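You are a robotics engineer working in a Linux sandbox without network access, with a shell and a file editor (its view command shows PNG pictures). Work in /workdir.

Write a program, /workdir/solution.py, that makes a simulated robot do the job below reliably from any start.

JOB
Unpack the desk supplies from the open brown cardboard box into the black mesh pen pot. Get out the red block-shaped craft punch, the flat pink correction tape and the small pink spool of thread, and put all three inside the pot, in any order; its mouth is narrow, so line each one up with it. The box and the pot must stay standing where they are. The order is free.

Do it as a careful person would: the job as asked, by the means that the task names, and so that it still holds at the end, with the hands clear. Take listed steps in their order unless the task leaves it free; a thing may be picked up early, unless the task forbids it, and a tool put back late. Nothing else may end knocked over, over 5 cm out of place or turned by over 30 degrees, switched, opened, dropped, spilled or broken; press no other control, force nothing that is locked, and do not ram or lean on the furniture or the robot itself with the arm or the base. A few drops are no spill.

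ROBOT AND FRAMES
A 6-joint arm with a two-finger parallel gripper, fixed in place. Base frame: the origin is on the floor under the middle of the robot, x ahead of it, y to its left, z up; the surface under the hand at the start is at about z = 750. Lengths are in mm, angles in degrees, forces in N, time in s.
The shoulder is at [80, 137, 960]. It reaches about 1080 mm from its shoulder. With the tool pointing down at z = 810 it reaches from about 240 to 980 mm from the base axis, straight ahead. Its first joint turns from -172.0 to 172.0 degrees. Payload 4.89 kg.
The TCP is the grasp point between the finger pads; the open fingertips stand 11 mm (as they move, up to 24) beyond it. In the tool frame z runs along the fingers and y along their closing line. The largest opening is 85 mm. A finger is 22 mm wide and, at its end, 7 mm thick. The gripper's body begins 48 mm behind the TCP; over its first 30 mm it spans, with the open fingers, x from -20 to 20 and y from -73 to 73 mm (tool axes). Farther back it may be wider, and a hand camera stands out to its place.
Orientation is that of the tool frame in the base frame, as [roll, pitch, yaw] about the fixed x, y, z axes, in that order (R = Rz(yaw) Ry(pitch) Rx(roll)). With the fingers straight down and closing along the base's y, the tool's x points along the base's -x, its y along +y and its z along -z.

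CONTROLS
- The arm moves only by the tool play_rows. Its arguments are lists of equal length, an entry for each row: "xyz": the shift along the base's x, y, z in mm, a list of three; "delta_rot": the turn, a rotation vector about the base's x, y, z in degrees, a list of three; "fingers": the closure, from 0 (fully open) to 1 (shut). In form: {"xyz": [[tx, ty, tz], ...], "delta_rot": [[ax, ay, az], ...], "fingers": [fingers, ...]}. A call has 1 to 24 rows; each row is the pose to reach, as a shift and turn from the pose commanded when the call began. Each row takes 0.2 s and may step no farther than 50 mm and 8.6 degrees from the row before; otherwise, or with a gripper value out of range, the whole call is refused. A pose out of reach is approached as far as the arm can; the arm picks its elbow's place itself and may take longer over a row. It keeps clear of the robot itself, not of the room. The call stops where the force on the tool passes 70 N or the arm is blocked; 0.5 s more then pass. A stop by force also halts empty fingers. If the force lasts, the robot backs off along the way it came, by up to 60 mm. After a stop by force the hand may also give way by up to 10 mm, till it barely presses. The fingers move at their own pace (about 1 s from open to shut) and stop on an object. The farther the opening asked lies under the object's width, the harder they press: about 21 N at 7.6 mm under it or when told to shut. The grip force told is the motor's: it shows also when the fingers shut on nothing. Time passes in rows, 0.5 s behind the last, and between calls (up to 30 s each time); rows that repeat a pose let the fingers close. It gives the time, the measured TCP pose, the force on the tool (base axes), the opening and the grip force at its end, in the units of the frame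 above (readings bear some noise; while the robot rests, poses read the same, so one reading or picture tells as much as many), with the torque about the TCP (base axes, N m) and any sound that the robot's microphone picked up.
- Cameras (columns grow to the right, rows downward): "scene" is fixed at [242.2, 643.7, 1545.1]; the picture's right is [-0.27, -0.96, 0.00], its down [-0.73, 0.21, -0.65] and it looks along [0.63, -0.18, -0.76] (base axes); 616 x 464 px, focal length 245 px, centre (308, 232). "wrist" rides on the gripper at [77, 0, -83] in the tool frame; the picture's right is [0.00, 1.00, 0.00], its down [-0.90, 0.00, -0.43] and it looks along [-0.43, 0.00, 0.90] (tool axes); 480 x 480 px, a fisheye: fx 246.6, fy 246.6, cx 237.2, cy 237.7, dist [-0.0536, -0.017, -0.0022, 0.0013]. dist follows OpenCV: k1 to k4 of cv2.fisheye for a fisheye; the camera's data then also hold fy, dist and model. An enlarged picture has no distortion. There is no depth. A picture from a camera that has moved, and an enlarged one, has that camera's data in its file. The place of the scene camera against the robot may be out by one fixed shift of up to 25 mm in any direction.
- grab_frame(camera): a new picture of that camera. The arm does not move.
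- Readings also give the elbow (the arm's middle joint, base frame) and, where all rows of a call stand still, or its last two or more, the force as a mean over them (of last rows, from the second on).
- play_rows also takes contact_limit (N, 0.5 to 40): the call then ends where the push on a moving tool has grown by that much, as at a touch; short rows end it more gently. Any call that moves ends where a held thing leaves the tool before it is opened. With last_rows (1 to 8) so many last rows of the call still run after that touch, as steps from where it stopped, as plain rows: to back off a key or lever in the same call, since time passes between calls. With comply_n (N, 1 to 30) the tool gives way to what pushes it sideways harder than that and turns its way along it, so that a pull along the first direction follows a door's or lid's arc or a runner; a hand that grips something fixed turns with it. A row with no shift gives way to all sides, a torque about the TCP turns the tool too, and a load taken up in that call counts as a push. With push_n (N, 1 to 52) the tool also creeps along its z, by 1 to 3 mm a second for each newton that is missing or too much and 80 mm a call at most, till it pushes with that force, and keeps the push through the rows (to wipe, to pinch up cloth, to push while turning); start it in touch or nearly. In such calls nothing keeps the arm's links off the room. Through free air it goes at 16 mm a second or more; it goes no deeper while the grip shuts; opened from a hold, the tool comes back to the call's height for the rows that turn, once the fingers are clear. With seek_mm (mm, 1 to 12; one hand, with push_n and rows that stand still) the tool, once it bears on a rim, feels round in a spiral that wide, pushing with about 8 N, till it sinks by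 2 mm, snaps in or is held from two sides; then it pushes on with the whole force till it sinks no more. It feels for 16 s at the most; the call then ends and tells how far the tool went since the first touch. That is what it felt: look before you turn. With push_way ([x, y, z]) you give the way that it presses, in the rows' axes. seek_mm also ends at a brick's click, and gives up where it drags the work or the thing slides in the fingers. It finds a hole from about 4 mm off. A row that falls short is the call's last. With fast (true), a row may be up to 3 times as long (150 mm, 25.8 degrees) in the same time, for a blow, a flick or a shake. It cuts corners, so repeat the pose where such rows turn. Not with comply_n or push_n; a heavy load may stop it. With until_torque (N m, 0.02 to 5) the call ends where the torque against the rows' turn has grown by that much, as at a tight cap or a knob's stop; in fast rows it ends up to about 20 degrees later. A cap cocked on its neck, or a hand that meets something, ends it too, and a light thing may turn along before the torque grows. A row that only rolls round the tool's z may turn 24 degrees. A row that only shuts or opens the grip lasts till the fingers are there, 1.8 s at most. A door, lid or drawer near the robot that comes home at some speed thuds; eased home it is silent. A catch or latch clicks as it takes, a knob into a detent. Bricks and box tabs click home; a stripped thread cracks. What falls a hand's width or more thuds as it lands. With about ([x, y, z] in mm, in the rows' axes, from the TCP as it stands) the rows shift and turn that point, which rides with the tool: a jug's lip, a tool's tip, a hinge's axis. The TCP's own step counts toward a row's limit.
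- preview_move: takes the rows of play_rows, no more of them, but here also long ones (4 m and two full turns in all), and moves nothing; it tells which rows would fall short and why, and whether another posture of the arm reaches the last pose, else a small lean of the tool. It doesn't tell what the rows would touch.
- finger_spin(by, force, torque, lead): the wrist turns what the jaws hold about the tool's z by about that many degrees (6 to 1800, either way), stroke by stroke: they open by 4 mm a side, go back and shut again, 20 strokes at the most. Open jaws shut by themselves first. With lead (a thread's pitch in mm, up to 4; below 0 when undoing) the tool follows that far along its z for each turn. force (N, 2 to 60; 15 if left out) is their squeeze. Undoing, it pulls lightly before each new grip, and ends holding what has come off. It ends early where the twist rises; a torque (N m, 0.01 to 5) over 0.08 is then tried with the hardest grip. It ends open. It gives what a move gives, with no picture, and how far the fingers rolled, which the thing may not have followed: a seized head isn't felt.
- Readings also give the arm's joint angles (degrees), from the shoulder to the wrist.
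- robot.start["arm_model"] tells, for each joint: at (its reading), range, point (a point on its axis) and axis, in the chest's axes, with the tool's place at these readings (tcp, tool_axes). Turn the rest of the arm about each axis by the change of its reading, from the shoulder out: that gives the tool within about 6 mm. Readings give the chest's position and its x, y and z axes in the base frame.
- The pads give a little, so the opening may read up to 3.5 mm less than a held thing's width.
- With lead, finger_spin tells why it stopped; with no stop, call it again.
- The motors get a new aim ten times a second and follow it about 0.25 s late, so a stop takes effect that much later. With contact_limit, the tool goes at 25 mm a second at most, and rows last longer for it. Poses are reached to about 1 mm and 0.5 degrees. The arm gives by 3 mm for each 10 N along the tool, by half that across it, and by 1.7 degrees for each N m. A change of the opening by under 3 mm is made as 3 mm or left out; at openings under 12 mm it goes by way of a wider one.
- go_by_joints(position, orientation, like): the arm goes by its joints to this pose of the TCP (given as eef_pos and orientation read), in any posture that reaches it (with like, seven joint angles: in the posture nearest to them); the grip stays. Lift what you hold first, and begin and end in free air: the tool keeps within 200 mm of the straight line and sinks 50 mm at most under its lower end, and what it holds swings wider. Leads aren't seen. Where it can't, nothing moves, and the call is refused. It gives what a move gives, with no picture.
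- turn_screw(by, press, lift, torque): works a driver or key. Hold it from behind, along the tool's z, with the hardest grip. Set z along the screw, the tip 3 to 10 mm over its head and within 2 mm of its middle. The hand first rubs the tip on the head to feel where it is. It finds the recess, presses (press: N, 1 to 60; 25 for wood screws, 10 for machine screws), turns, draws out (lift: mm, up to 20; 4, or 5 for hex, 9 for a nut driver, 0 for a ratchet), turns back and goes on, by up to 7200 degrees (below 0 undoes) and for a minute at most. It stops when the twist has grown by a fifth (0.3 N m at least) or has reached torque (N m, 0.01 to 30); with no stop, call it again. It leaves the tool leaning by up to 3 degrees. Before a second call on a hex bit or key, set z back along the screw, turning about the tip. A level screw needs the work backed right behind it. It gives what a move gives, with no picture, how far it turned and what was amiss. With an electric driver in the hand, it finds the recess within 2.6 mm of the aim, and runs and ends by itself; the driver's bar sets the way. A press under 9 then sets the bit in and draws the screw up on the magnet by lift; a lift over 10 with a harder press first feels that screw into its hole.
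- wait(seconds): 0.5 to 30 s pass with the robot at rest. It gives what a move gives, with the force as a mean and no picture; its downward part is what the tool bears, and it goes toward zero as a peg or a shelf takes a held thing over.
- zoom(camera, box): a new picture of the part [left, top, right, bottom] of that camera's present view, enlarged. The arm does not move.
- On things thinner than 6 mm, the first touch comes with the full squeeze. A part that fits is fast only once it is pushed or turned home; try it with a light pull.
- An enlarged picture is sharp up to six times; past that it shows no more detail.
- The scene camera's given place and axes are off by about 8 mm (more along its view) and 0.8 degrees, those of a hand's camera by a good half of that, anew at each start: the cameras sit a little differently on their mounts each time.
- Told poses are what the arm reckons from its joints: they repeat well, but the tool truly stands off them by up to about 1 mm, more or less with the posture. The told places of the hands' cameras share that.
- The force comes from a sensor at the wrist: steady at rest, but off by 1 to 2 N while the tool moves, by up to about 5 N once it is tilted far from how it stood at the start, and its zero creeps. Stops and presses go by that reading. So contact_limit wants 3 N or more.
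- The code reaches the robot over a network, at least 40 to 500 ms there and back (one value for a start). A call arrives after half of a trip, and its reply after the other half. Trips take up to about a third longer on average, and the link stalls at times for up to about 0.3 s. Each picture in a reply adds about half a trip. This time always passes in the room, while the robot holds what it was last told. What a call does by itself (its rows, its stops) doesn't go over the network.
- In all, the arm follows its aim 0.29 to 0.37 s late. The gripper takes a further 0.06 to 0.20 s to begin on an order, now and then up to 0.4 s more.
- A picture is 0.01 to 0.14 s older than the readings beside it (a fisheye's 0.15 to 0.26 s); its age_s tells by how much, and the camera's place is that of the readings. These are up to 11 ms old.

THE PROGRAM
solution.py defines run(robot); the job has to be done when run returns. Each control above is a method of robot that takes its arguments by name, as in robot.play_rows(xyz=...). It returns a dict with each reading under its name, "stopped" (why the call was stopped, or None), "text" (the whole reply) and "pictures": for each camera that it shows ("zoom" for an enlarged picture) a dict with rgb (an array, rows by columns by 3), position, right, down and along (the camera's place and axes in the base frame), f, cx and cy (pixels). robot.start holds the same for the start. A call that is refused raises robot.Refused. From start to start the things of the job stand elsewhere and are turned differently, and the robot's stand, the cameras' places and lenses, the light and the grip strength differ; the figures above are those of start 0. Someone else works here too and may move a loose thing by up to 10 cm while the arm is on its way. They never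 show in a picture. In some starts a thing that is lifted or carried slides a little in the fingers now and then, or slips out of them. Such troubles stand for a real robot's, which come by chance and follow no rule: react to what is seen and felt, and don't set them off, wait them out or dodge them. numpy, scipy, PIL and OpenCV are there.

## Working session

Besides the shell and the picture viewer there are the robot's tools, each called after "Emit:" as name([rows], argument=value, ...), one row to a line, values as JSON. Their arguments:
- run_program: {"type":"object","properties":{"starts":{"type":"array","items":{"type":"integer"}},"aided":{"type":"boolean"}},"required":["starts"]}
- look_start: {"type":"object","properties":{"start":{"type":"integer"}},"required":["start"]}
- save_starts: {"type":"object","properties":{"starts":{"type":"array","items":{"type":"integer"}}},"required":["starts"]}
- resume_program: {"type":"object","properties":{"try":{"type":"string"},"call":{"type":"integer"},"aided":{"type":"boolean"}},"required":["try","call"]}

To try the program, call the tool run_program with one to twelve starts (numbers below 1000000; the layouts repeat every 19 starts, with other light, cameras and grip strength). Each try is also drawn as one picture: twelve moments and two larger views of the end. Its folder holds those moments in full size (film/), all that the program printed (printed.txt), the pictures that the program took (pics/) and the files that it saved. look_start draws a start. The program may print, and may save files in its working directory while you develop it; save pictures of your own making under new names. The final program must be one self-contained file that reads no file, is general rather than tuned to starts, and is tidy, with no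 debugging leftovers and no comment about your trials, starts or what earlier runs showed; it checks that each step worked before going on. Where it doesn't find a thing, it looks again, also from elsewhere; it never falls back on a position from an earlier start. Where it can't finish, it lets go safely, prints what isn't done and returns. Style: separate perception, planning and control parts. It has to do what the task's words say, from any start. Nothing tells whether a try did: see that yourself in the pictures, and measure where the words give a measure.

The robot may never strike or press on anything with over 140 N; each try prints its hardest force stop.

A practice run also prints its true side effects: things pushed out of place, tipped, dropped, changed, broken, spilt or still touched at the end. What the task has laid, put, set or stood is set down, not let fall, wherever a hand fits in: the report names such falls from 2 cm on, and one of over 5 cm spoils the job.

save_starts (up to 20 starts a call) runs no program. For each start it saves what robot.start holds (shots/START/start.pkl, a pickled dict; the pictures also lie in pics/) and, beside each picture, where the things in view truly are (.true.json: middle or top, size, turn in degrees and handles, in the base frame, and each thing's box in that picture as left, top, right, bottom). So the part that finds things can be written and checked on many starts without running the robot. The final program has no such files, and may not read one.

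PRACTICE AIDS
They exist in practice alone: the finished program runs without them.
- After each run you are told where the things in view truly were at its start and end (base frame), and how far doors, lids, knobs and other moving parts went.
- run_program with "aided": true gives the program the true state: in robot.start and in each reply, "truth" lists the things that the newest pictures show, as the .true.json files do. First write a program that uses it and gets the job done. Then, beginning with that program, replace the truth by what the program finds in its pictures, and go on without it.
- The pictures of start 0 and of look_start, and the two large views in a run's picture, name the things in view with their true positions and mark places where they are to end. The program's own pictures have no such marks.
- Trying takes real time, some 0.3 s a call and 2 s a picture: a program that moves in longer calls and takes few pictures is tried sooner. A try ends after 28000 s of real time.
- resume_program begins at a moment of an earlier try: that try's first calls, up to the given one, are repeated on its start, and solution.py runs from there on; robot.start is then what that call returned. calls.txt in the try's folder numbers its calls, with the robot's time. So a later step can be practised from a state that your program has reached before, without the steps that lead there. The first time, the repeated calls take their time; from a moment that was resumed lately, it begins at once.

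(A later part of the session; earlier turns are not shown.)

```bash
cd /workdir/dev; wc -l src/*; cat src/a_models.py; cat build.sh; cat sc_drag.py
```

```text
  187 src/a_models.py
  385 src/b_perception.py
  307 src/c_planning.py
  411 src/d_control.py
 1290 total
"""Unpack a craft punch, a correction tape and a thread spool from a box into a pen pot.

The file has four parts: models (sizes and shapes), perception (the wrist camera),
planning (grasps and insertions that keep clear of things) and control (the robot and the job).
Lengths are in mm, angles in degrees and poses are 4 x 4 matrices in the base frame.
"""
from dataclasses import dataclass, field, replace
from functools import lru_cache
from itertools import islice, product

import cv2
import numpy as np
from scipy.ndimage import map_coordinates
from scipy.signal import fftconvolve
from scipy.spatial import ConvexHull
from scipy.spatial.transform import Rotation

# ======================================================================================
# Models
# ======================================================================================

TABLE_Z = 750.0
BOX_HALF = np.array([95.5, 155.5])
BOX_WALL = 3.0
BOX_FLOOR_Z = TABLE_Z + BOX_WALL
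BOX_RIM_Z = TABLE_Z + 116.0
POT_INNER, POT_OUTER = 37.0, 41.0
POT_FLOOR_Z = TABLE_Z + 4.0
POT_RIM_Z = TABLE_Z + 98.0
MAX_OPENING = 85.0
PINCH_DEPTH = 7.0       # a thing is pinched this far behind the fingertips


def pose(position=(0, 0, 0), rotation=None):
    matrix = np.eye(4)
    matrix[:3, 3] = position
    if rotation is not None:
        matrix[:3, :3] = rotation
    return matrix


def turn(axis, angle):
    """The rotation matrix about the axis 'x', 'y' or 'z'."""
    c, s = np.cos(np.radians(angle)), np.sin(np.radians(angle))
    i, j = {"x": (1, 2), "y": (2, 0), "z": (0, 1)}[axis]
    matrix = np.eye(3)
    matrix[[i, i, j, j], [i, j, i, j]] = c, -s, s, c
    return matrix


def small_motion(values):
    """The pose made of a shift and a rotation vector."""
    return pose(values[:3], cv2.Rodrigues(np.radians(values[3:6]))[0])


def moved(frame, points):
    return np.asarray(points, float) @ frame[:3, :3].T + frame[:3, 3]


def heading_of(vector):
    return float(np.degrees(np.arctan2(vector[1], vector[0])))


def direction(heading):
    return np.array([np.cos(np.radians(heading)), np.sin(np.radians(heading)), 0.0])


def block(xs, ys, zs):
    return np.array(list(product(xs, ys, zs)), float)


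def prism(outline, levels):
    return np.array([(x, y, z) for x, y in outline for z in levels], float)


def circle(radius, count=24):
    return [radius * direction(a)[:2] for a in np.arange(count) * 360 / count]


def rounded_block(centre, size, radius):
    rays = np.array([d for d in product((0, 1), repeat=3) if any(d)], float)
    corner = np.array(size) / 2 - radius + radius * rays / np.linalg.norm(rays, axis=1)[:, None]
    return np.vstack([centre + corner * signs for signs in product((1, -1), repeat=3)])


def rod(radius, start, end):
    """A cylinder along x."""
    return prism(circle(radius), (start, end))[:, [2, 0, 1]]


CAMERA_IN_TOOL = pose((77.0, 0.0, -82.8), turn("y", -25.49) @ turn("z", 90))


def fingertip_z(opening):
    """How far the fingertips stand beyond the TCP; they swing on an arc as they close."""
    return np.sqrt(57.5 ** 2 - (opening / 2 - 5.7) ** 2) - 33.0


def pad_parts(opening):
    tip = fingertip_z(opening)
    return [block((-10.7, 10.7), side * (opening / 2 + np.array([0.2, 7.0])), (tip - 37.5, tip - 1.3))
            for side in (1, -1)]


def finger_parts(opening):
    """The finger backs, the linkages and the palm as convex parts in the tool frame."""
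    half, tip = opening / 2, fingertip_z(opening)
    swing = np.radians(32.8) - np.arcsin((half - 5.7) / 57.5)
    knee_y, knee_z = 30.6 + 31.7 * np.cos(swing), -84.0 + 31.7 * np.sin(swing)
    profiles = (
        (8.0, [(half + 7, tip - 3), (half + 12, tip - 7), (half + 14, tip - 20),
               (half + 14, tip - 45), (half + 7, tip - 45)]),
        (19.5, [(half + 1, tip - 43), (half + 7, tip - 38), (half + 13, tip - 43), (22, -80), (6, -78)]),
        (14.0, [(half + 12, tip - 38), (half + 31, tip - 47), (knee_y + 8, knee_z + 2),
                (knee_y + 6, knee_z - 7), (30, -95), (half + 7, tip - 50)]))
    parts = [np.array([(x, side * y, z) for y, z in profile for x in (-depth, depth)])
             for depth, profile in profiles for side in (1, -1)]
    return parts + [block((-30, 30), (-19, 19), (-100, -70)), prism(circle(38, 12), (-140, -90))]


# The camera, its stalk, the block opposite to it and the last link of the wrist.
WRIST_PARTS = [block((63, 103), (-15, 15), (-116, -76)), block((37, 70), (-12, 12), (-125, -95)),
               block((-62, -40), (-25, 25), (-118, -78)), prism(circle(45, 12), (-300, -135))]


@dataclass(frozen=True, eq=False)
class Item:
    """A thing to unpack. Its x axis is the long one; it is best gripped across its y axis."""
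    name: str
    colour: str
    parts: tuple            # convex parts, each a set of points
    size: tuple             # of the body that the fingers take, centred on the origin
    rests: tuple            # for each way to lie: the rotation, the turns to try and how rare it is
    grips: tuple            # the axes across which it may be put into the pot, best first
    sink: float             # how far under its middle the fingertips should reach
    pitch: tuple            # the best slope of its long axis in the pot's mouth, and the leeway
    height: float           # what it adds to the pile in the pot
    round: bool = False
    has_button: bool = False
    points: np.ndarray = field(init=False)

    def __post_init__(self):
        object.__setattr__(self, "points", np.vstack(self.parts))


FLAT, FLIPPED = np.eye(3), turn("x", 180)
QUARTERS, HALVES = (0, 90, 180, 270), (0, 180)

PUNCH = Item(
    "craft punch", "red",
    (rounded_block((0, 0, 0), (50, 34, 25), 3.5), rounded_block((-2, 0, 17), (40, 27, 18), 3.5)),
    size=(50, 34, 25),
    rests=((FLAT, QUARTERS, 0), (FLIPPED, QUARTERS, 0.06), (turn("x", 90), QUARTERS, 0.06),
           (turn("x", -90), QUARTERS, 0.06), (turn("y", 90), QUARTERS, 0.06)),
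    grips=(1, 0), sink=-1.0, pitch=(0, 8), height=38.0, has_button=True)

TAPE_OUTLINE = np.array([(-37, 2), (-35.7, 8.5), (-32, 14), (-26, 17.2), (-19, 18.3), (-1, 18.3), (13, 17.3),
                         (21, 15), (25, 9.5), (26.3, 2), (25, -5), (20.5, -11), (13, -15), (-1, -17.4),
                         (-16, -17.6), (-26, -14.7), (-33.5, -8)])
TAPE = Item(
    "correction tape", "pink",
    (np.vstack([prism(TAPE_OUTLINE, (-5, 5)), prism(0.94 * TAPE_OUTLINE, (-7, 7))]),
     prism([(21, 9), (36.5, 6), (35, 0.5), (21, 3)], (-3, 3)),
     prism([(17, 20), (34, 14), (37.3, 3.5), (15, 12)], (0, 4.5))),
    size=(74, 35.5, 14),
    rests=((FLAT, HALVES, 0), (FLIPPED, HALVES, 0.02), (turn("x", 90), HALVES, 0.08), (turn("x", -90), HALVES, 0.08)),
    grips=(1, 2), sink=4.0, pitch=(32, 6), height=14.0)

SPOOL = Item(
    "thread spool", "thread",
    (rod(14, -21.5, -18.5), rod(12.7, -18.5, 18.5), rod(14, 18.5, 21.5)),
    size=(43, 28, 28),
    rests=((turn("y", 90), (0,), 0), (FLAT, (0, 45, 90, 135), 0)),
    grips=(1,), sink=4.0, pitch=(0, 20), height=28.0, round=True)

# The widest base goes in first; the tape then lies flat on it and the spool on the tape.
ITEMS = (PUNCH, TAPE, SPOOL)

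BOX_SHAPE = block((-BOX_HALF[0], BOX_HALF[0]), (-BOX_HALF[1], BOX_HALF[1]), (TABLE_Z, BOX_RIM_Z))


def box_pose(x, y, heading):
    return pose((x, y, 0), turn("z", heading))


def in_box(box, point, margin=0.0):
    return bool(np.all(np.abs(moved(np.linalg.inv(box), point)[:2]) < BOX_HALF + margin))
#!/bin/bash
# build.sh [extra files]: joins the parts into solution.py
cd /workdir/dev; cat src/*.py "$@" > ../solution.py; python3 -m py_compile ../solution.py && rm -rf ../__pycache__
def scenario(job):
    arm, scene = job.arm, job.scene
    arm.set_opening(85); job.calibrate(job.locate_box()); scene.pot = np.array([0., -900])
    for item, goal in ((TAPE, (68, -112)), (SPOOL, (-72, 132))):
        try:
            for k in range(2):
                place = job.locate_in_box(item)
                t = place.copy(); t[:2, 3] = moved(scene.box, (*goal, 0))[:2]
                if np.linalg.norm(t[:2, 3] - place[:2, 3]) < 8: break
                job.drag(item, place, [(0, t)])
        except Setback as e:
            print("setback", e); job.get_clear()
        try:
            place = job.locate_in_box(item)
            job.drag(item, place, free_places(scene, item, place))
            place = job.locate_in_box(item)
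        except Setback as e:
            print("setback", e); job.get_clear()
```

```bash
cd /workdir/dev; cat src/b_perception.py
```

```text
# ======================================================================================
# Perception
# ======================================================================================

CARDBOARD_HUE = np.array([1.0, 0.755, 0.49])
GOOD_FIT, POOR_FIT = 0.55, 0.25         # the share of an outline that lies on edges in the picture
GOOD_RING, FAINT_RING = 0.42, 0.2       # likewise for the pot's rim


def undistorted(picture, size=800):
    """A fisheye picture as a pinhole picture with the same axes, and the pixels that it fills."""
    x, y = (np.indices((size, size))[::-1] - (size - 1) / 2) / picture["f"]
    radius = np.hypot(x, y)
    angle = np.arctan(radius)
    bent = angle * np.polyval([*picture["dist"][::-1], 1.0], angle ** 2)
    u = picture["cx"] + picture["f"] * x * bent / radius
    v = picture["cy"] + picture["fy"] * y * bent / radius
    rgb = cv2.remap(picture["rgb"], u.astype(np.float32), v.astype(np.float32), cv2.INTER_CUBIC)
    rows, columns = picture["rgb"].shape[:2]
    return rgb, (angle < 1.08) & (u > 1) & (v > 1) & (u < columns - 2) & (v < rows - 2)


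def zoom_box(lens, in_camera, radius):
    """The part of the fisheye picture that shows a ball round a point of the camera frame."""
    distance, off_axis = np.linalg.norm(in_camera), max(np.hypot(*in_camera[:2]), 1e-6)
    angle = min(np.arctan2(off_axis, in_camera[2]), 0.75)
    bent = angle * np.polyval([*lens["dist"][::-1], 1.0], angle ** 2)
    centre = np.array([lens["cx"], lens["cy"]]) + lens["f"] * bent * in_camera[:2] / off_axis
    half = lens["f"] * np.clip(np.arctan(radius / distance), 0.17, max(0.3, 0.56 - 0.4 * angle))
    centre = np.clip(centre, half, np.array(lens["rgb"].shape[1::-1]) - half)
    return [int(value) for value in (*(centre - half), *(centre + half))]


def grown(mask, pixels):
    """The mask dilated by so many pixels, or eroded if they are negative."""
    disc = cv2.getStructuringElement(cv2.MORPH_ELLIPSE, (2 * abs(pixels) + 1,) * 2)
    return (cv2.dilate if pixels > 0 else cv2.erode)(mask.astype(np.uint8), disc) > 0


def trimmed(mask, strength):
    """The mask cut back to where its strength has half faded, which is the true place of a blurred edge."""
    strength = np.where(mask, strength, 0)
    return strength > 0.5 * cv2.dilate(strength, np.ones((7, 7)))


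def filled(mask):
    contours, _ = cv2.findContours(mask.astype(np.uint8), cv2.RETR_EXTERNAL, cv2.CHAIN_APPROX_SIMPLE)
    return cv2.drawContours(np.zeros(mask.shape, np.uint8), contours, -1, 1, cv2.FILLED) > 0


def blobs(mask):
    """The connected parts of a mask as (area, centroid, mask), the largest first."""
    count, labels, stats, centroids = cv2.connectedComponentsWithStats(mask.astype(np.uint8))
    for k in sorted(range(1, count), key=lambda k: -stats[k, cv2.CC_STAT_AREA]):
        yield stats[k, cv2.CC_STAT_AREA], centroids[k], labels == k


@dataclass
class Calibration:
    """How the wrist camera truly sits on its mount, and the gains that undo its colour cast."""
    mount: np.ndarray = field(default_factory=pose)
    gains: np.ndarray = field(default_factory=lambda: np.ones(3))


class View:
    """A picture of the wrist camera with its geometry and its colour classes."""

    def __init__(self, picture, opening, calibration):
        self.picture, self.opening, self.focal = picture, opening, picture["f"]
        if picture.get("model") == "fisheye":
            rgb, self.valid = undistorted(picture)
            self.centre = (np.array(self.valid.shape) - 1) / 2
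        else:
            rgb, self.valid = picture["rgb"], np.ones(picture["rgb"].shape[:2], bool)
            self.centre = np.array([picture["cx"], picture["cy"]])
        left, _, right = np.linalg.svd(np.column_stack([picture[k] for k in ("right", "down", "along")]))
        self.told = pose(picture["position"], left @ right)
        self.tool = self.told @ np.linalg.inv(CAMERA_IN_TOOL)
        self.pose = self.told @ calibration.mount
        self.inverse = np.linalg.inv(self.pose)
        self.rgb = cv2.GaussianBlur(rgb.astype(np.float32), (0, 0), 0.8) * calibration.gains.astype(np.float32)

        r, g, b = self.rgb.transpose(2, 0, 1)
        red, yellow = (r - g) / (r + 8), (g - b) / (r + 8)
        self.cardboard = (yellow > 0.16) & (red > 0.14) & (red < 0.5) & (r > 30)
        self.reddish = (red > 0.14) & (yellow < 0.16 + 0.1 * red) & (r > 35) & ~self.cardboard
        self.white = (np.abs(red) <= 0.14) & (np.abs(yellow) < 0.14) & (g > 115)
        self.colours = {"red": self.reddish & (red > 0.6),
                        "pink": self.reddish & (yellow < -0.02) & (red < 0.48),
                        "thread": self.white | (self.reddish & (red > 0.3) & (red < 0.6))}

    def pixels(self, in_camera):
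        return self.centre + self.focal * in_camera[:, :2] / np.maximum(in_camera[:, 2:], 5.0)

    def project(self, points):
        return self.pixels(moved(self.inverse, points))

    def on_level(self, pixels, z):
        """Where the rays of some pixels meet the level z."""
        flat = (np.asarray(pixels) - self.centre) / self.focal
        rays = flat @ self.pose[:3, :2].T + self.pose[:3, 2]
        return self.pose[:3, 3] + rays * (z - self.pose[2, 3]) / np.minimum(rays[..., 2:], -1e-3)

    def scale_at(self, point):
        """Pixels to the millimetre."""
        return self.focal / max(moved(self.inverse, point)[2], 20.0)

    def mask_of(self, parts, frame):
        mask = np.zeros(self.valid.shape, np.uint8)
        for part in parts:
            corners = np.clip(self.project(moved(frame, part)), -2e4, 2e4)
            cv2.fillConvexPoly(mask, cv2.convexHull(np.round(corners).astype(np.int32)), 1)
        return mask > 0

    def clear_of_hand(self):
        hand = self.mask_of(pad_parts(self.opening) + finger_parts(self.opening), self.tool)
        return self.valid & ~grown(hand, int(self.focal / 70))

    def crisp_cardboard(self):
        return trimmed(self.cardboard, self.rgb[..., 0] - self.rgb[..., 2])

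    def through_opening(self, box):
        """The pixels that look into the box."""
        if self.pose[2, 3] < BOX_RIM_Z:
            return np.ones_like(self.valid)
        at_rim = self.on_level(np.indices(self.valid.shape)[::-1].transpose(1, 2, 0), BOX_RIM_Z)
        return np.all(np.abs(moved(np.linalg.inv(box), at_rim)[..., :2]) < BOX_HALF - BOX_WALL, axis=-1)


class Silhouette:
    """A mask of things in a view, as the signed distance to its edge, and where it can be trusted."""

    def __init__(self, view, mask, known):
        self.view, self.mask, self.known = view, mask & known, known
        outside, inside = (cv2.distanceTransform((~m).astype(np.uint8), cv2.DIST_L2, 5)
                           for m in (self.mask, ~mask & known))
        distance = np.clip(np.where(mask, 0.5 - inside, outside - 0.5), -200, 200)
        self.distance = cv2.GaussianBlur(distance, (0, 0), 0.8)
        self.trust = grown(known, -2).astype(np.float32)

    def read(self, pixels):
        """The distance to the edge and the trust in it at some pixels."""
        return (map_coordinates(layer, pixels.T[::-1], order=1) for layer in (self.distance, self.trust))


@dataclass
class Shape:
    """Convex parts whose joint outline should lie on the edge of a silhouette."""
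    silhouette: Silhouette
    parts: list
    to_camera: object       # gives the parts' pose in the camera frame from the unknowns
    covers: list = ()       # further parts that only hide some of the outline

    def compare(self, unknowns):
        """For points along the outline: their misfit in mm, its trust and its slopes in the unknowns."""
        view, parts = self.silhouette.view, [*self.parts, *self.covers]
        points = np.vstack(parts)
        in_camera = moved(self.to_camera(unknowns), points)
        corners = view.pixels(in_camera)
        first, second, share, normals = outline_of(corners, [len(part) for part in parts], len(self.parts))

        def along_outline(values):
            return values[first] * (1 - share) + values[second] * share

        pixels = along_outline(corners)
        misfit, trust = self.silhouette.read(pixels)
        nudged = (along_outline(view.pixels(moved(self.to_camera(unknowns + step), points)))
                  for step in 0.1 * np.eye(len(unknowns)))
        slopes = np.column_stack([np.sum((p - pixels) * normals, axis=1) / 0.1 for p in nudged])
        size = along_outline(np.maximum(in_camera[:, 2:], 5.0)) / view.focal
        return misfit * size[:, 0], trust, slopes * size


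def outline_of(corners, counts, shown):
    """Samples the outline of overlapping convex parts: two corners, the share between them, the normal."""
    hulls = []
    for start, count in zip(np.cumsum([0, *counts]), counts):
        ring = start + cv2.convexHull(corners[start:start + count].astype(np.float32), returnPoints=False)[:, 0]
        edges = corners[np.roll(ring, -1)] - corners[ring]
        lengths = np.linalg.norm(edges, axis=1) + 1e-9
        hulls.append((ring, lengths, edges[:, ::-1] * (1, -1) / lengths[:, None]))
    spacing = max(2.0, sum(lengths.sum() for _, lengths, _ in hulls[:shown]) / 300)
    samples = []
    for k, (ring, lengths, normals) in enumerate(hulls[:shown]):
        ends = np.cumsum(lengths)
        run = np.arange(0, ends[-1], spacing)
        edge = np.searchsorted(ends, run)
        share = (1 - (ends[edge] - run) / lengths[edge])[:, None]
        first, second = ring[edge], np.roll(ring, -1)[edge]
        pixels = corners[first] * (1 - share) + corners[second] * share
        free = np.ones(len(run), bool)
        for j, (other, _, sides) in enumerate(hulls):
            if j != k:
                beyond = np.max(pixels @ sides.T - np.sum(corners[other] * sides, axis=1), axis=1)
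                free &= beyond > (0.0 if j < shown else 5.0)
        samples.append((first[free], second[free], share[free], normals[edge][free]))
    return (np.concatenate(column) for column in zip(*samples))


def fit_shapes(shapes, start, spread, reach=8.0, tolerance=1.0):
    """Moves shapes onto their silhouettes; gives the unknowns and the share of the outline that fits.

    spread is how far each unknown is expected to lie from its start, reach the first misfit that counts.
    """
    unknowns, stiffness = np.array(start, float), 1 / np.square(np.asarray(spread, float))
    for scale in [*np.geomspace(reach, tolerance / 2, 9), *[tolerance / 2] * 4]:
        misfit, trust, slopes = (np.concatenate(c) for c in zip(*(s.compare(unknowns) for s in shapes)))
        weights = trust / (1 + (misfit / scale) ** 2) ** 2
        normal = slopes.T @ (slopes * weights[:, None]) + np.diag(stiffness)
        unknowns -= np.linalg.solve(normal, slopes.T @ (weights * misfit) + stiffness * (unknowns - start))
    fitting = np.sum(trust / (1 + (misfit / tolerance) ** 2))
    return unknowns, float(fitting / max(trust.sum(), 0.3 * len(trust), 1.0))


def cardboard_patches(view):
    """The large patches of cardboard in a view as (where they seem to be, mask), the largest first."""
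    patches = blobs(grown(grown(view.cardboard & view.clear_of_hand(), -1), 1))
    return [(np.median(view.on_level(np.argwhere(patch)[::20, ::-1], BOX_RIM_Z - 20), axis=0), patch)
            for area, _, patch in islice(patches, 3) if area > 2000]


def box_shape(view, patch, to_camera):
    mask = filled(grown(grown(patch & view.crisp_cardboard(), 3), -3))
    return Shape(Silhouette(view, mask, view.clear_of_hand()), [BOX_SHAPE], to_camera)


def find_box(view):
    """The box's pose, or None."""
    for middle, patch in cardboard_patches(view):
        shape = box_shape(view, patch, lambda x: view.inverse @ box_pose(*x))
        fits = [fit_shapes([shape], (*middle[:2], heading), (100, 100, 40), reach=60, tolerance=3.0)
                for heading in (0, 45, 90, -45)]
        place, quality = max(fits, key=lambda fit: fit[1])
        if quality > GOOD_FIT:
            return box_pose(*place[:2], (place[2] + 90) % 180 - 90)
    return None


def colour_gains(view):
    """The gains that give the cardboard its usual hue."""
    brown = view.cardboard & view.valid & (view.rgb[..., 2] < 0.6 * view.rgb[..., 0])
    if np.count_nonzero(brown) < 2000:
        return np.ones(3)
    gains = CARDBOARD_HUE / np.median(view.rgb[brown], axis=0)
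    return gains / gains.mean()


def find_mount(finger_views, box_views, box):
    """The camera's true place on its mount, from the pads against cardboard and the box's outline."""
    def in_camera(view, x, frame):
        return np.linalg.inv(view.told @ small_motion(x)) @ frame

    pads = [Shape(Silhouette(v, ~v.crisp_cardboard(), v.valid), pad_parts(v.opening),
                  lambda x, v=v: in_camera(v, x, v.tool), finger_parts(v.opening)[:6]) for v in finger_views]
    rims = [box_shape(v, patch, lambda x, v=v: in_camera(v, x, box @ box_pose(*x[6:])))
            for v in box_views for middle, patch in cardboard_patches(v)[:1] if in_box(box, middle)]
    spread = (10, 10, 10, 0.7, 0.7, 0.7, 30, 30, 5)
    starts = [np.r_[x, y, np.zeros(7)] for x, y in ((0, 0), (5, 5), (-5, 5), (5, -5), (-5, -5))]
    rough, _ = max((fit_shapes(pads, s, spread, tolerance=0.6) for s in starts), key=lambda fit: fit[1])
    fine, quality = fit_shapes(pads + rims, rough, spread, reach=6.0)
    return small_motion(fine) if quality > GOOD_FIT else None


def things_in(view, box=None):
    """The silhouette of the loose things in the box, or else of those against the dark table."""
    known = view.clear_of_hand()
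    if box is None:
        mask = trimmed(view.reddish | view.white, view.rgb[..., 0])
    else:
        fringe = trimmed(grown(view.cardboard, 2), view.rgb[..., 1] - view.rgb[..., 2])
        mask, known = ~view.cardboard & ~fringe, known & view.through_opening(box)
    return Silhouette(view, filled(grown(grown(mask & known, 1), -1)), known)


def colour_share(silhouette, item, place):
    """How much of what is seen of the item at this place has the item's colour."""
    seen = silhouette.view.mask_of(item.parts, place) & silhouette.known
    return np.count_nonzero(seen & silhouette.view.colours[item.colour]) / max(np.count_nonzero(seen), 1)


def track_item(silhouette, item, place, reach=8.0):
    """Fits a resting item from a guess of its pose; gives the pose and the quality of the fit."""
    def shifted(x):
        return pose(place[:3, 3] + (x[0], x[1], 0), turn("z", x[2]) @ place[:3, :3])

    shape = Shape(silhouette, item.parts, lambda x: silhouette.view.inverse @ shifted(x))
    shift, quality = fit_shapes([shape], np.zeros(3), (20, 20, 30), reach)
    found = shifted(shift)
    return found, quality * min(1.0, colour_share(silhouette, item, found) / 0.3)


def find_item(silhouette, item, floor, allowed):
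    """The pose of an item that rests at the level floor where allowed(point), and the fit's quality."""
    view, best = silhouette.view, (None, 0.0)
    patches = grown(grown(view.colours[item.colour] & silhouette.mask, 2), -3)
    tried = 0
    for area, centroid, patch in islice(blobs(patches), 40):
        middle = view.on_level(centroid, floor + 12)
        if not (allowed(middle) and 40 < area / view.scale_at(middle) ** 2 < 6000):
            continue
        spread = np.cov(view.on_level(np.argwhere(patch)[:, ::-1], floor + 12)[:, :2].T)
        heading = heading_of(np.linalg.eigh(spread)[1][:, 1])
        for rotation, turns, rarity in item.rests:
            height = floor - np.min(item.points @ rotation[2])
            for angle in turns:
                guess = pose(view.on_level(centroid, height), turn("z", heading + angle) @ rotation)
                place, quality = track_item(silhouette, item, guess)
                if quality - rarity > best[1] and allowed(place[:3, 3]):
                    best = place, quality - rarity
        tried += 1
        if best[1] > 0.75 or tried == 6:
            break
    return best


def find_held(view, item, in_tool):
    """The pose in the tool frame of a held item that may have slid between the pads, and the quality."""
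    def slid(x):
        return pose(in_tool[:3, 3] + x[:3], small_motion([0, 0, 0, *x[3:]])[:3, :3] @ in_tool[:3, :3])

    silhouette = things_in(view)
    shape = Shape(silhouette, item.parts, lambda x: view.inverse @ view.tool @ slid(x))
    starts = [np.array([x, 0, z, 0, 0, 0], float) for x, z in ((0, 0), (0, 7), (7, 0), (-7, 0))]
    fits = [fit_shapes([shape], s, (3, 0.3, 2, 0.7, 3, 2), reach=5.0) for s in starts]
    slide, quality = max(fits, key=lambda fit: fit[1] - 0.005 * np.linalg.norm(fit[0][:3]))
    return slid(slide), quality


def ring_response(view, known, middle, half, step, z, radii):
    """For each centre on a grid round middle, how well edges in the picture follow rings at the level z."""
    margin = int(np.ceil((max(radii) + 3) / step))
    offsets = np.arange(-int(half / step) - margin, int(half / step) + margin + 1) * step
    x, y = np.meshgrid(middle[0] + offsets, middle[1] + offsets, indexing="ij")
    in_camera = moved(view.inverse, np.stack([x.ravel(), y.ravel(), np.full(x.size, z)], axis=1))
    pixels = view.pixels(in_camera).reshape(*x.shape, 2).astype(np.float32)
    shade = cv2.remap(np.log(view.rgb.mean(axis=2) + 15), pixels, None, cv2.INTER_LINEAR, borderMode=cv2.BORDER_REPLICATE)
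    seen = cv2.remap(grown(known, -2).astype(np.float32), pixels, None, cv2.INTER_NEAREST)
    slope_x, slope_y = np.gradient(cv2.GaussianBlur(shade, (0, 0), 0.7), step)
    slope = slope_x + 1j * slope_y
    edges = seen * slope ** 2 / (np.abs(slope) ** 2 + 0.03 ** 2)
    span = np.arange(-margin, margin + 1) * step
    spoke = span[:, None] + 1j * span[None, :]
    ring = sum(np.exp(-0.5 * ((np.abs(spoke) - radius) / (0.8 * step)) ** 2) for radius in radii)
    ring /= ring.sum()
    agreement = fftconvolve(edges, ring * np.exp(-2j * np.angle(spoke)), mode="valid").real
    return agreement / np.maximum(fftconvolve(seen, ring, mode="valid"), 0.45), offsets[margin:-margin]


def find_pot(view, middle, half, hidden=None):
    """The pot's centre within half of middle, from its rim and its base ring, and how clearly it shows."""
    known = view.clear_of_hand() if hidden is None else view.clear_of_hand() & ~hidden
    for half, step, base_weight in ((half, 1.0, 0.4), (3.0, 0.5, 0.0)):
        rim, offsets = ring_response(view, known, middle, half, step, POT_RIM_Z - 1.5, (37.5, 40.7))
        base, _ = ring_response(view, known, middle, half, step, POT_FLOOR_Z + 2, (38.0, 41.0))
        score = rim + base_weight * base
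        i, j = np.unravel_index(np.argmax(score), score.shape)
        peak = np.maximum(score - 0.8 * score[i, j], 0) + 1e-9
        peak *= np.hypot(offsets[:, None] - offsets[i], offsets[None, :] - offsets[j]) < 2.1
        middle = middle[:2] + np.array([peak.sum(axis=1) @ offsets, peak.sum(axis=0) @ offsets]) / peak.sum()
    return middle, float(rim[i, j])


def plan_view(view, layer, middle, z, half):
    """A layer of a view redrawn from straight above at the level z, a pixel to the millimetre."""
    x, y = np.mgrid[-half:half + 1, -half:half + 1]
    points = np.stack([middle[0] + x.ravel(), middle[1] + y.ravel(), np.full(x.size, z)], axis=1)
    pixels = view.project(points).reshape(*x.shape, 2).astype(np.float32)
    return cv2.remap(layer.astype(np.float32), pixels, None, cv2.INTER_LINEAR), np.hypot(x, y)


def newly_in_pot(item, before, after):
    """Compares two (view, centre) of the pot from above: the area in mm2 that has taken on the item's
    colour within the mouth, and on or beyond the rim."""
    shades = []
    for view, pot in (before, after):
        shade, radius = plan_view(view, np.log(view.rgb + 15), pot, POT_RIM_Z, 60)
        shades.append(shade - np.median(shade[radius > POT_OUTER + 4]))
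    window = np.ones((5, 5))
    change = np.maximum(shades[1] - cv2.dilate(shades[0], window), cv2.erode(shades[0], window) - shades[1])
    coloured, _ = plan_view(after[0], after[0].colours[item.colour], after[1], POT_RIM_Z, 60)
    new = (change.max(axis=2) > 0.12) & (coloured > 0.5)
    on_rim = grown(new, -1) & (np.abs(radius - POT_OUTER) < 3)
    return np.count_nonzero(new & (radius < POT_INNER)), np.count_nonzero(on_rim)
```

```bash
cd /workdir/dev; cat src/c_planning.py
```

```text
# ======================================================================================
# Planning
# ======================================================================================

TRAVEL_Z = BOX_RIM_Z + 70.0     # at this height of the TCP, a held thing clears the box and the pot
FLOOR_GAP = 2.0                 # between the fingertips and what a thing rests on
LEAST_GAP, EASY_GAP = 4.5, 10.0  # between the hand and anything else
PICK_TILTS = (-20, -10, 0, 10, 18, 25, 32, 39, 45)
PLACE_TILTS = np.arange(-22.0, 15.0)


def aim(heading, tilt):
    return turn("z", heading) @ turn("x", 180) @ turn("y", tilt)


@dataclass(frozen=True, eq=False)
class Stance:
    """A pose of the tool. Its camera is on the side heading; a tilt swings the fingers toward that side."""
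    position: np.ndarray
    heading: float
    tilt: float = 0.0

    @classmethod
    def of(cls, frame):
        heading = heading_of(frame[:, 1]) + 90
        tilt = np.degrees(np.arctan2(frame[:3, 2] @ direction(heading), -frame[2, 2]))
        return cls(frame[:3, 3].copy(), heading, float(tilt)).unwound()

    @classmethod
    def placing(cls, in_tool, point, heading, tilt):
        """The stance that brings a point of the tool frame to a point of the room."""
        return cls(np.asarray(point, float) - aim(heading, tilt) @ in_tool, heading, tilt).unwound()

    @property
    def frame(self):
        return pose(self.position, aim(self.heading, self.tilt))

    def shifted(self, shift):
        return replace(self, position=self.position + shift)

    def at_height(self, z):
        return self.shifted((0, 0, z - self.position[2]))

    def toward(self, other, share):
        return Stance(*(a + (b - a) * share for a, b in
                        ((self.position, other.position), (self.heading, other.heading), (self.tilt, other.tilt))))

    def wrist(self):
        """The centre of the arm's wrist and the angle of its first joint."""
        centre = self.position - 242.0 * aim(self.heading, self.tilt)[:, 2]
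        reach = centre[:2] - (60.0, 0.0)
        return centre, heading_of(reach) - np.degrees(np.arcsin(min(1.0, 130.0 / np.linalg.norm(reach))))

    def unwound(self):
        """The same pose with its heading counted so that turning to it never passes the last joint's stop."""
        stop = self.wrist()[1]
        return replace(self, heading=stop + (self.heading - stop) % 360)

    def reachable(self):
        centre, stop = self.wrist()
        return 10 < self.heading - stop < 350 and 300 < np.hypot(centre[0] - 60, centre[1]) < 880

    def link_centres(self):
        """Points within the arm's links next to the wrist, which are about 50 mm in radius."""
        centre, first_joint = self.wrist()
        level = direction(first_joint + 90)
        back = np.cross(level, aim(self.heading, self.tilt)[:, 2])
        back /= np.linalg.norm(back)
        return np.array([centre + a * back - b * level for a, b in ((50, 0), (100, 0), (100, 60), (100, 130))])


def alike(one, other):
    return (np.linalg.norm(one.position - other.position) < 8
            and abs(one.heading - other.heading) + abs(one.tilt - other.tilt) < 9)


def wire_points(parts, spacing=7.0):
    """Points along the edges of convex parts."""
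    points = []
    for part in parts:
        hull = ConvexHull(part)
        for face, others in enumerate(hull.neighbors):
            for k, other in enumerate(others):
                if other > face and hull.equations[face, :3] @ hull.equations[other, :3] < 0.999:
                    a, b = part[np.delete(hull.simplices[face], k)]
                    points.append(np.linspace(a, b, int(np.linalg.norm(b - a) / spacing) + 2))
    return np.unique(np.vstack(points).round(1), axis=0)


@lru_cache(maxsize=None)
def hand_points(opening):
    """The hand's surface in the tool frame, at an opening in whole millimetres."""
    return wire_points(pad_parts(opening) + finger_parts(opening) + WRIST_PARTS)


def rectangle_gap(xy, half):
    """The signed distance of points from a rectangle round the origin."""
    beyond = np.abs(xy) - half
    return np.linalg.norm(np.maximum(beyond, 0), axis=1) + np.minimum(beyond.max(axis=1), 0)


def column_gap(beside, above):
    """The least distance of points from an upright column, by how far they lie beside and above it."""
    return np.min(np.where((beside > 0) & (above > 0), np.hypot(beside, above), np.maximum(beside, above)))


@dataclass
class Scene:
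    """What is known of the table. All obstacles are upright columns, so a clear pose is also clear from above."""
    box: np.ndarray = None
    pot: np.ndarray = None
    loose: dict = field(default_factory=dict)       # the poses of the items that are still to be packed
    packed: list = field(default_factory=list)
    least_gap: float = LEAST_GAP                    # grows where the hand has bumped into something

    def floor_at(self, point):
        return BOX_FLOOR_Z if in_box(self.box, point) else TABLE_Z

    def box_gap(self, points):
        local = moved(np.linalg.inv(self.box), points)
        beside = np.abs(rectangle_gap(local[:, :2], BOX_HALF - BOX_WALL / 2)) - BOX_WALL / 2
        return column_gap(beside, points[:, 2] - BOX_RIM_Z)

    def pot_gap(self, points):
        return column_gap(np.linalg.norm(points[:, :2] - self.pot, axis=1) - POT_OUTER, points[:, 2] - POT_RIM_Z)

    def neighbour_gap(self, points, item):
        gaps = [np.inf]
        for other, place in self.loose.items():
            if other is not item:
                body = moved(place, other.points)
                middle, size, angle = cv2.minAreaRect(body[:, :2].astype(np.float32))
                local = (points[:, :2] - middle) @ turn("z", angle)[:2, :2]
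                gaps.append(column_gap(rectangle_gap(local, np.array(size) / 2), points[:, 2] - body[:, 2].max()))
        return min(gaps)

    def hand_gap(self, stance, opening, item):
        """How far the hand and the wrist keep from all but the item, up to EASY_GAP."""
        if not stance.reachable():
            return -np.inf
        points, links = moved(stance.frame, hand_points(round(opening))), stance.link_centres()
        points = points[points[:, 2] < BOX_RIM_Z + EASY_GAP]
        if not len(points):
            return EASY_GAP
        return min(EASY_GAP, self.box_gap(points), self.pot_gap(points), self.neighbour_gap(points, item) + 2,
                   self.box_gap(links) - 50, self.pot_gap(links) - 50)


@dataclass
class Grasp:
    stance: Stance
    opening: float
    width: float
    cost: float


def grasp_at(scene, item, middle, width, heading, tilt, near):
    """The grasp that pinches the item at middle, costed by its room; None where the hand does not fit."""
    opening, tip = min(width + 14, MAX_OPENING), fingertip_z(width)
    corner = 11 * abs(np.sin(np.radians(tilt)))
    tips_z = max(middle[2] - item.sink, scene.floor_at(middle) + FLOOR_GAP + corner)
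    pinch = (*middle[:2], tips_z + PINCH_DEPTH * np.cos(np.radians(tilt)))
    stance = Stance.placing(np.array([0, 0, tip - PINCH_DEPTH]), pinch, heading, tilt)
    gap = scene.hand_gap(stance, opening, item)
    if gap < scene.least_gap - (0 if near is None else 2):
        return None
    change = 0.0 if near is None else (abs(stance.heading - near.heading) + abs(tilt - near.tilt)) / 3
    return Grasp(stance, opening, width, 0.4 * (EASY_GAP - gap) + change)


def place_tilt(item, in_tool):
    """The tool's tilt that gives a held item its best slope in the pot's mouth, and what that costs."""
    angle = np.radians(PLACE_TILTS)
    long_axis = in_tool[:3, 0]
    slope = np.degrees(np.arcsin(np.clip(long_axis[2] * np.cos(angle) - long_axis[0] * np.sin(angle), -1, 1)))
    wanted, leeway = item.pitch
    costs = ((np.abs(slope) - wanted) / leeway) ** 2 + (PLACE_TILTS / 12) ** 2 + 2.0 * (slope * wanted < 0)
    return float(PLACE_TILTS[np.argmin(costs)]), float(costs.min())


def plan_grasp(scene, item, place, near=None):
    """The best grasp with which the item can go into the pot, or None."""
    level = [axis for axis in item.grips if abs(place[2, axis]) < 0.3]
    if item.round and abs(place[2, 0]) > 0.7:
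        axis, headings = 1, np.arange(0, 360, 15) + heading_of(scene.box[:, 0])
    elif item.round or level:
        axis = level[0] if level else 1
        headings = heading_of(np.cross(place[:3, axis], (0, 0, 1))) + np.array([0, 180])
    else:
        return None
    grasps = []
    for heading, tilt in product(headings, PICK_TILTS):
        _, cost = place_tilt(item, pose(rotation=aim(heading, tilt).T @ place[:3, :3]))
        grasp = cost < 6 and grasp_at(scene, item, place[:3, 3], item.size[axis], heading, tilt, near)
        if grasp:
            grasps.append(replace(grasp, cost=grasp.cost + cost + abs(tilt - 10) / 60))
    return min(grasps, key=lambda grasp: grasp.cost, default=None)


def loose_grasps(scene, item, place, near=None):
    """Grasps from any side that are good enough to shift the item, the best first."""
    body, grasps = moved(place, item.points), []
    for heading in heading_of(place[:, 1]) + np.arange(0, 360, 10):
        local = body @ turn("z", heading)
        low, high = local[:, 1].min(), local[:, 1].max()
        if high - low > MAX_OPENING - 7:
            continue
        touches = [local[np.abs(local[:, 1] - side) < 1.0, 0].mean() for side in (low, high)]
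        middle = turn("z", heading) @ (np.mean(touches), (low + high) / 2, place[2, 3])
        cost = abs(touches[0] - touches[1]) / 8 + (high - low) / 40
        for tilt in PICK_TILTS:
            grasp = grasp_at(scene, item, middle, high - low, heading, tilt, near)
            if grasp:
                grasps.append(replace(grasp, cost=grasp.cost + cost + abs(tilt - 10) / 30))
    return sorted(grasps, key=lambda grasp: grasp.cost)


def free_places(scene, item, place):
    """Poses in the box at which the item is easy to grasp, as (turn, pose), the best first."""
    options = []
    for x, y, angle in product((0, -20, 20, -40, 40), range(-90, 91, 30), (0, -30, 30, -60, 60, 90, -90)):
        height = place[2, 3] - scene.floor_at(place[:3, 3]) + BOX_FLOOR_Z
        target = pose(moved(scene.box, (x, y, height)), turn("z", angle) @ place[:3, :3])
        if angle and item.round and abs(place[2, 0]) > 0.7:
            continue
        if scene.neighbour_gap(moved(target, item.points), item) > 12:
            grasp = plan_grasp(scene, item, target)
            way = np.linalg.norm(target[:2, 3] - place[:2, 3]) / 200 + abs(angle) / 90 + abs(x) / 40
            options.append((way + (grasp.cost if grasp else 20), angle, target))
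    return [option[1:] for option in sorted(options, key=lambda option: option[0])]


def plan_shift(scene, item, place, grasp, targets):
    """Where to set the item down with this grasp and how high to lift it on the way, or None."""
    body = moved(np.linalg.inv(grasp.stance.frame) @ place, wire_points(item.parts))
    for angle, target in targets:
        frame = target @ np.linalg.inv(place) @ grasp.stance.frame
        end = Stance(frame[:3, 3], grasp.stance.heading + angle, grasp.stance.tilt)
        if scene.hand_gap(end, grasp.opening, item) < LEAST_GAP + 2:
            continue
        for lift in (12.0, 55.0, TRAVEL_Z - grasp.stance.position[2]):
            way = [grasp.stance.toward(end, s).shifted((0, 0, lift)) for s in np.linspace(0.05, 1, 20)]
            carried = np.vstack([moved(stance.frame, body) for stance in way])
            if (min(scene.hand_gap(stance, grasp.width, item) for stance in way) >= LEAST_GAP
                    and min(scene.box_gap(carried), scene.pot_gap(carried), scene.neighbour_gap(carried, item)) > 0):
                return end, lift
    return None


def plan_drag(scene, item, place, targets):
    """Where the shut fingers touch the item's top to draw it out of a corner, and where they end; or None."""
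    body = moved(place, wire_points(item.parts))
    for _, target in targets:
        way = target[:3, 3] - place[:3, 3]
        way = direction(heading_of(way)) * min(np.linalg.norm(way), 60.0)
        swept = np.vstack([body + share * way for share in (0.25, 0.5, 0.75, 1.0)])
        if min(scene.neighbour_gap(swept, item), scene.box_gap(swept), scene.pot_gap(swept)) < 0:
            continue
        options = []
        for heading, tilt, back in product(range(0, 360, 10), PICK_TILTS, (0, 5, 10)):
            lowest_edge = np.array([-10.0 * np.sign(tilt), 0, fingertip_z(0)])
            touch = (*(place[:3, 3] - back * direction(heading))[:2], body[:, 2].max())
            start = Stance.placing(lowest_edge, touch, heading, tilt)
            gap = min(scene.hand_gap(stance, 0, item) for stance in (start, start.shifted(way)))
            if gap >= LEAST_GAP:
                options.append((0.4 * (EASY_GAP - gap) + back / 8 + abs(tilt) / 40, start))
        if options:
            start = min(options, key=lambda option: option[0])[1]
            return start, way
        return None
    return None


@dataclass
class Insertion:
    stance: Stance          # where the item is let go
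    entry_z: float          # the TCP's height at which the item is about to enter
    inside_z: float         # and at which it is well within the mouth
    opening: float


def plan_insertion(scene, item, in_tool, width):
    """Lines the held item up with the pot's mouth and lowers it as far as the fingers fit; or None."""
    tilt, _ = place_tilt(item, in_tool)
    opening = max(width + 4.5, min(width + 8, 36.0))
    pile_z = POT_FLOOR_Z + sum(other.height for other in scene.packed)
    for heading in (270, 90, 180):
        frame = pose(rotation=aim(heading, tilt))
        body, hand = moved(frame @ in_tool, item.points), moved(frame, hand_points(round(width)))
        for depth in (32.0, 4.0):
            entering = np.vstack([body, hand[hand[:, 2] < hand[:, 2].min() + depth]])
            middle, radius = cv2.minEnclosingCircle(entering[:, :2].astype(np.float32))
            if radius < POT_INNER - 2.2:
                break
        too_wide = np.linalg.norm(hand[:, :2] - middle, axis=1) > POT_INNER - 2
        z = max(POT_RIM_Z + 1.5 - hand[too_wide, 2].min(), pile_z + 1.0 - body[:, 2].min())
        stance = Stance(np.array([*(scene.pot - middle), z]), heading, tilt).unwound()
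        if stance.reachable() and scene.box_gap(moved(stance.frame, hand_points(round(opening)))) > EASY_GAP:
            entry_z = POT_RIM_Z + 6 - entering[:, 2].min()
            return Insertion(stance, entry_z, max(z, POT_RIM_Z - 12 - (frame @ in_tool)[2, 3]), opening)
    return None


def viewpoint(camera_position, heading=180.0, tilt=0.0):
    return Stance.placing(CAMERA_IN_TOOL[:3, 3], camera_position, heading, tilt)
```

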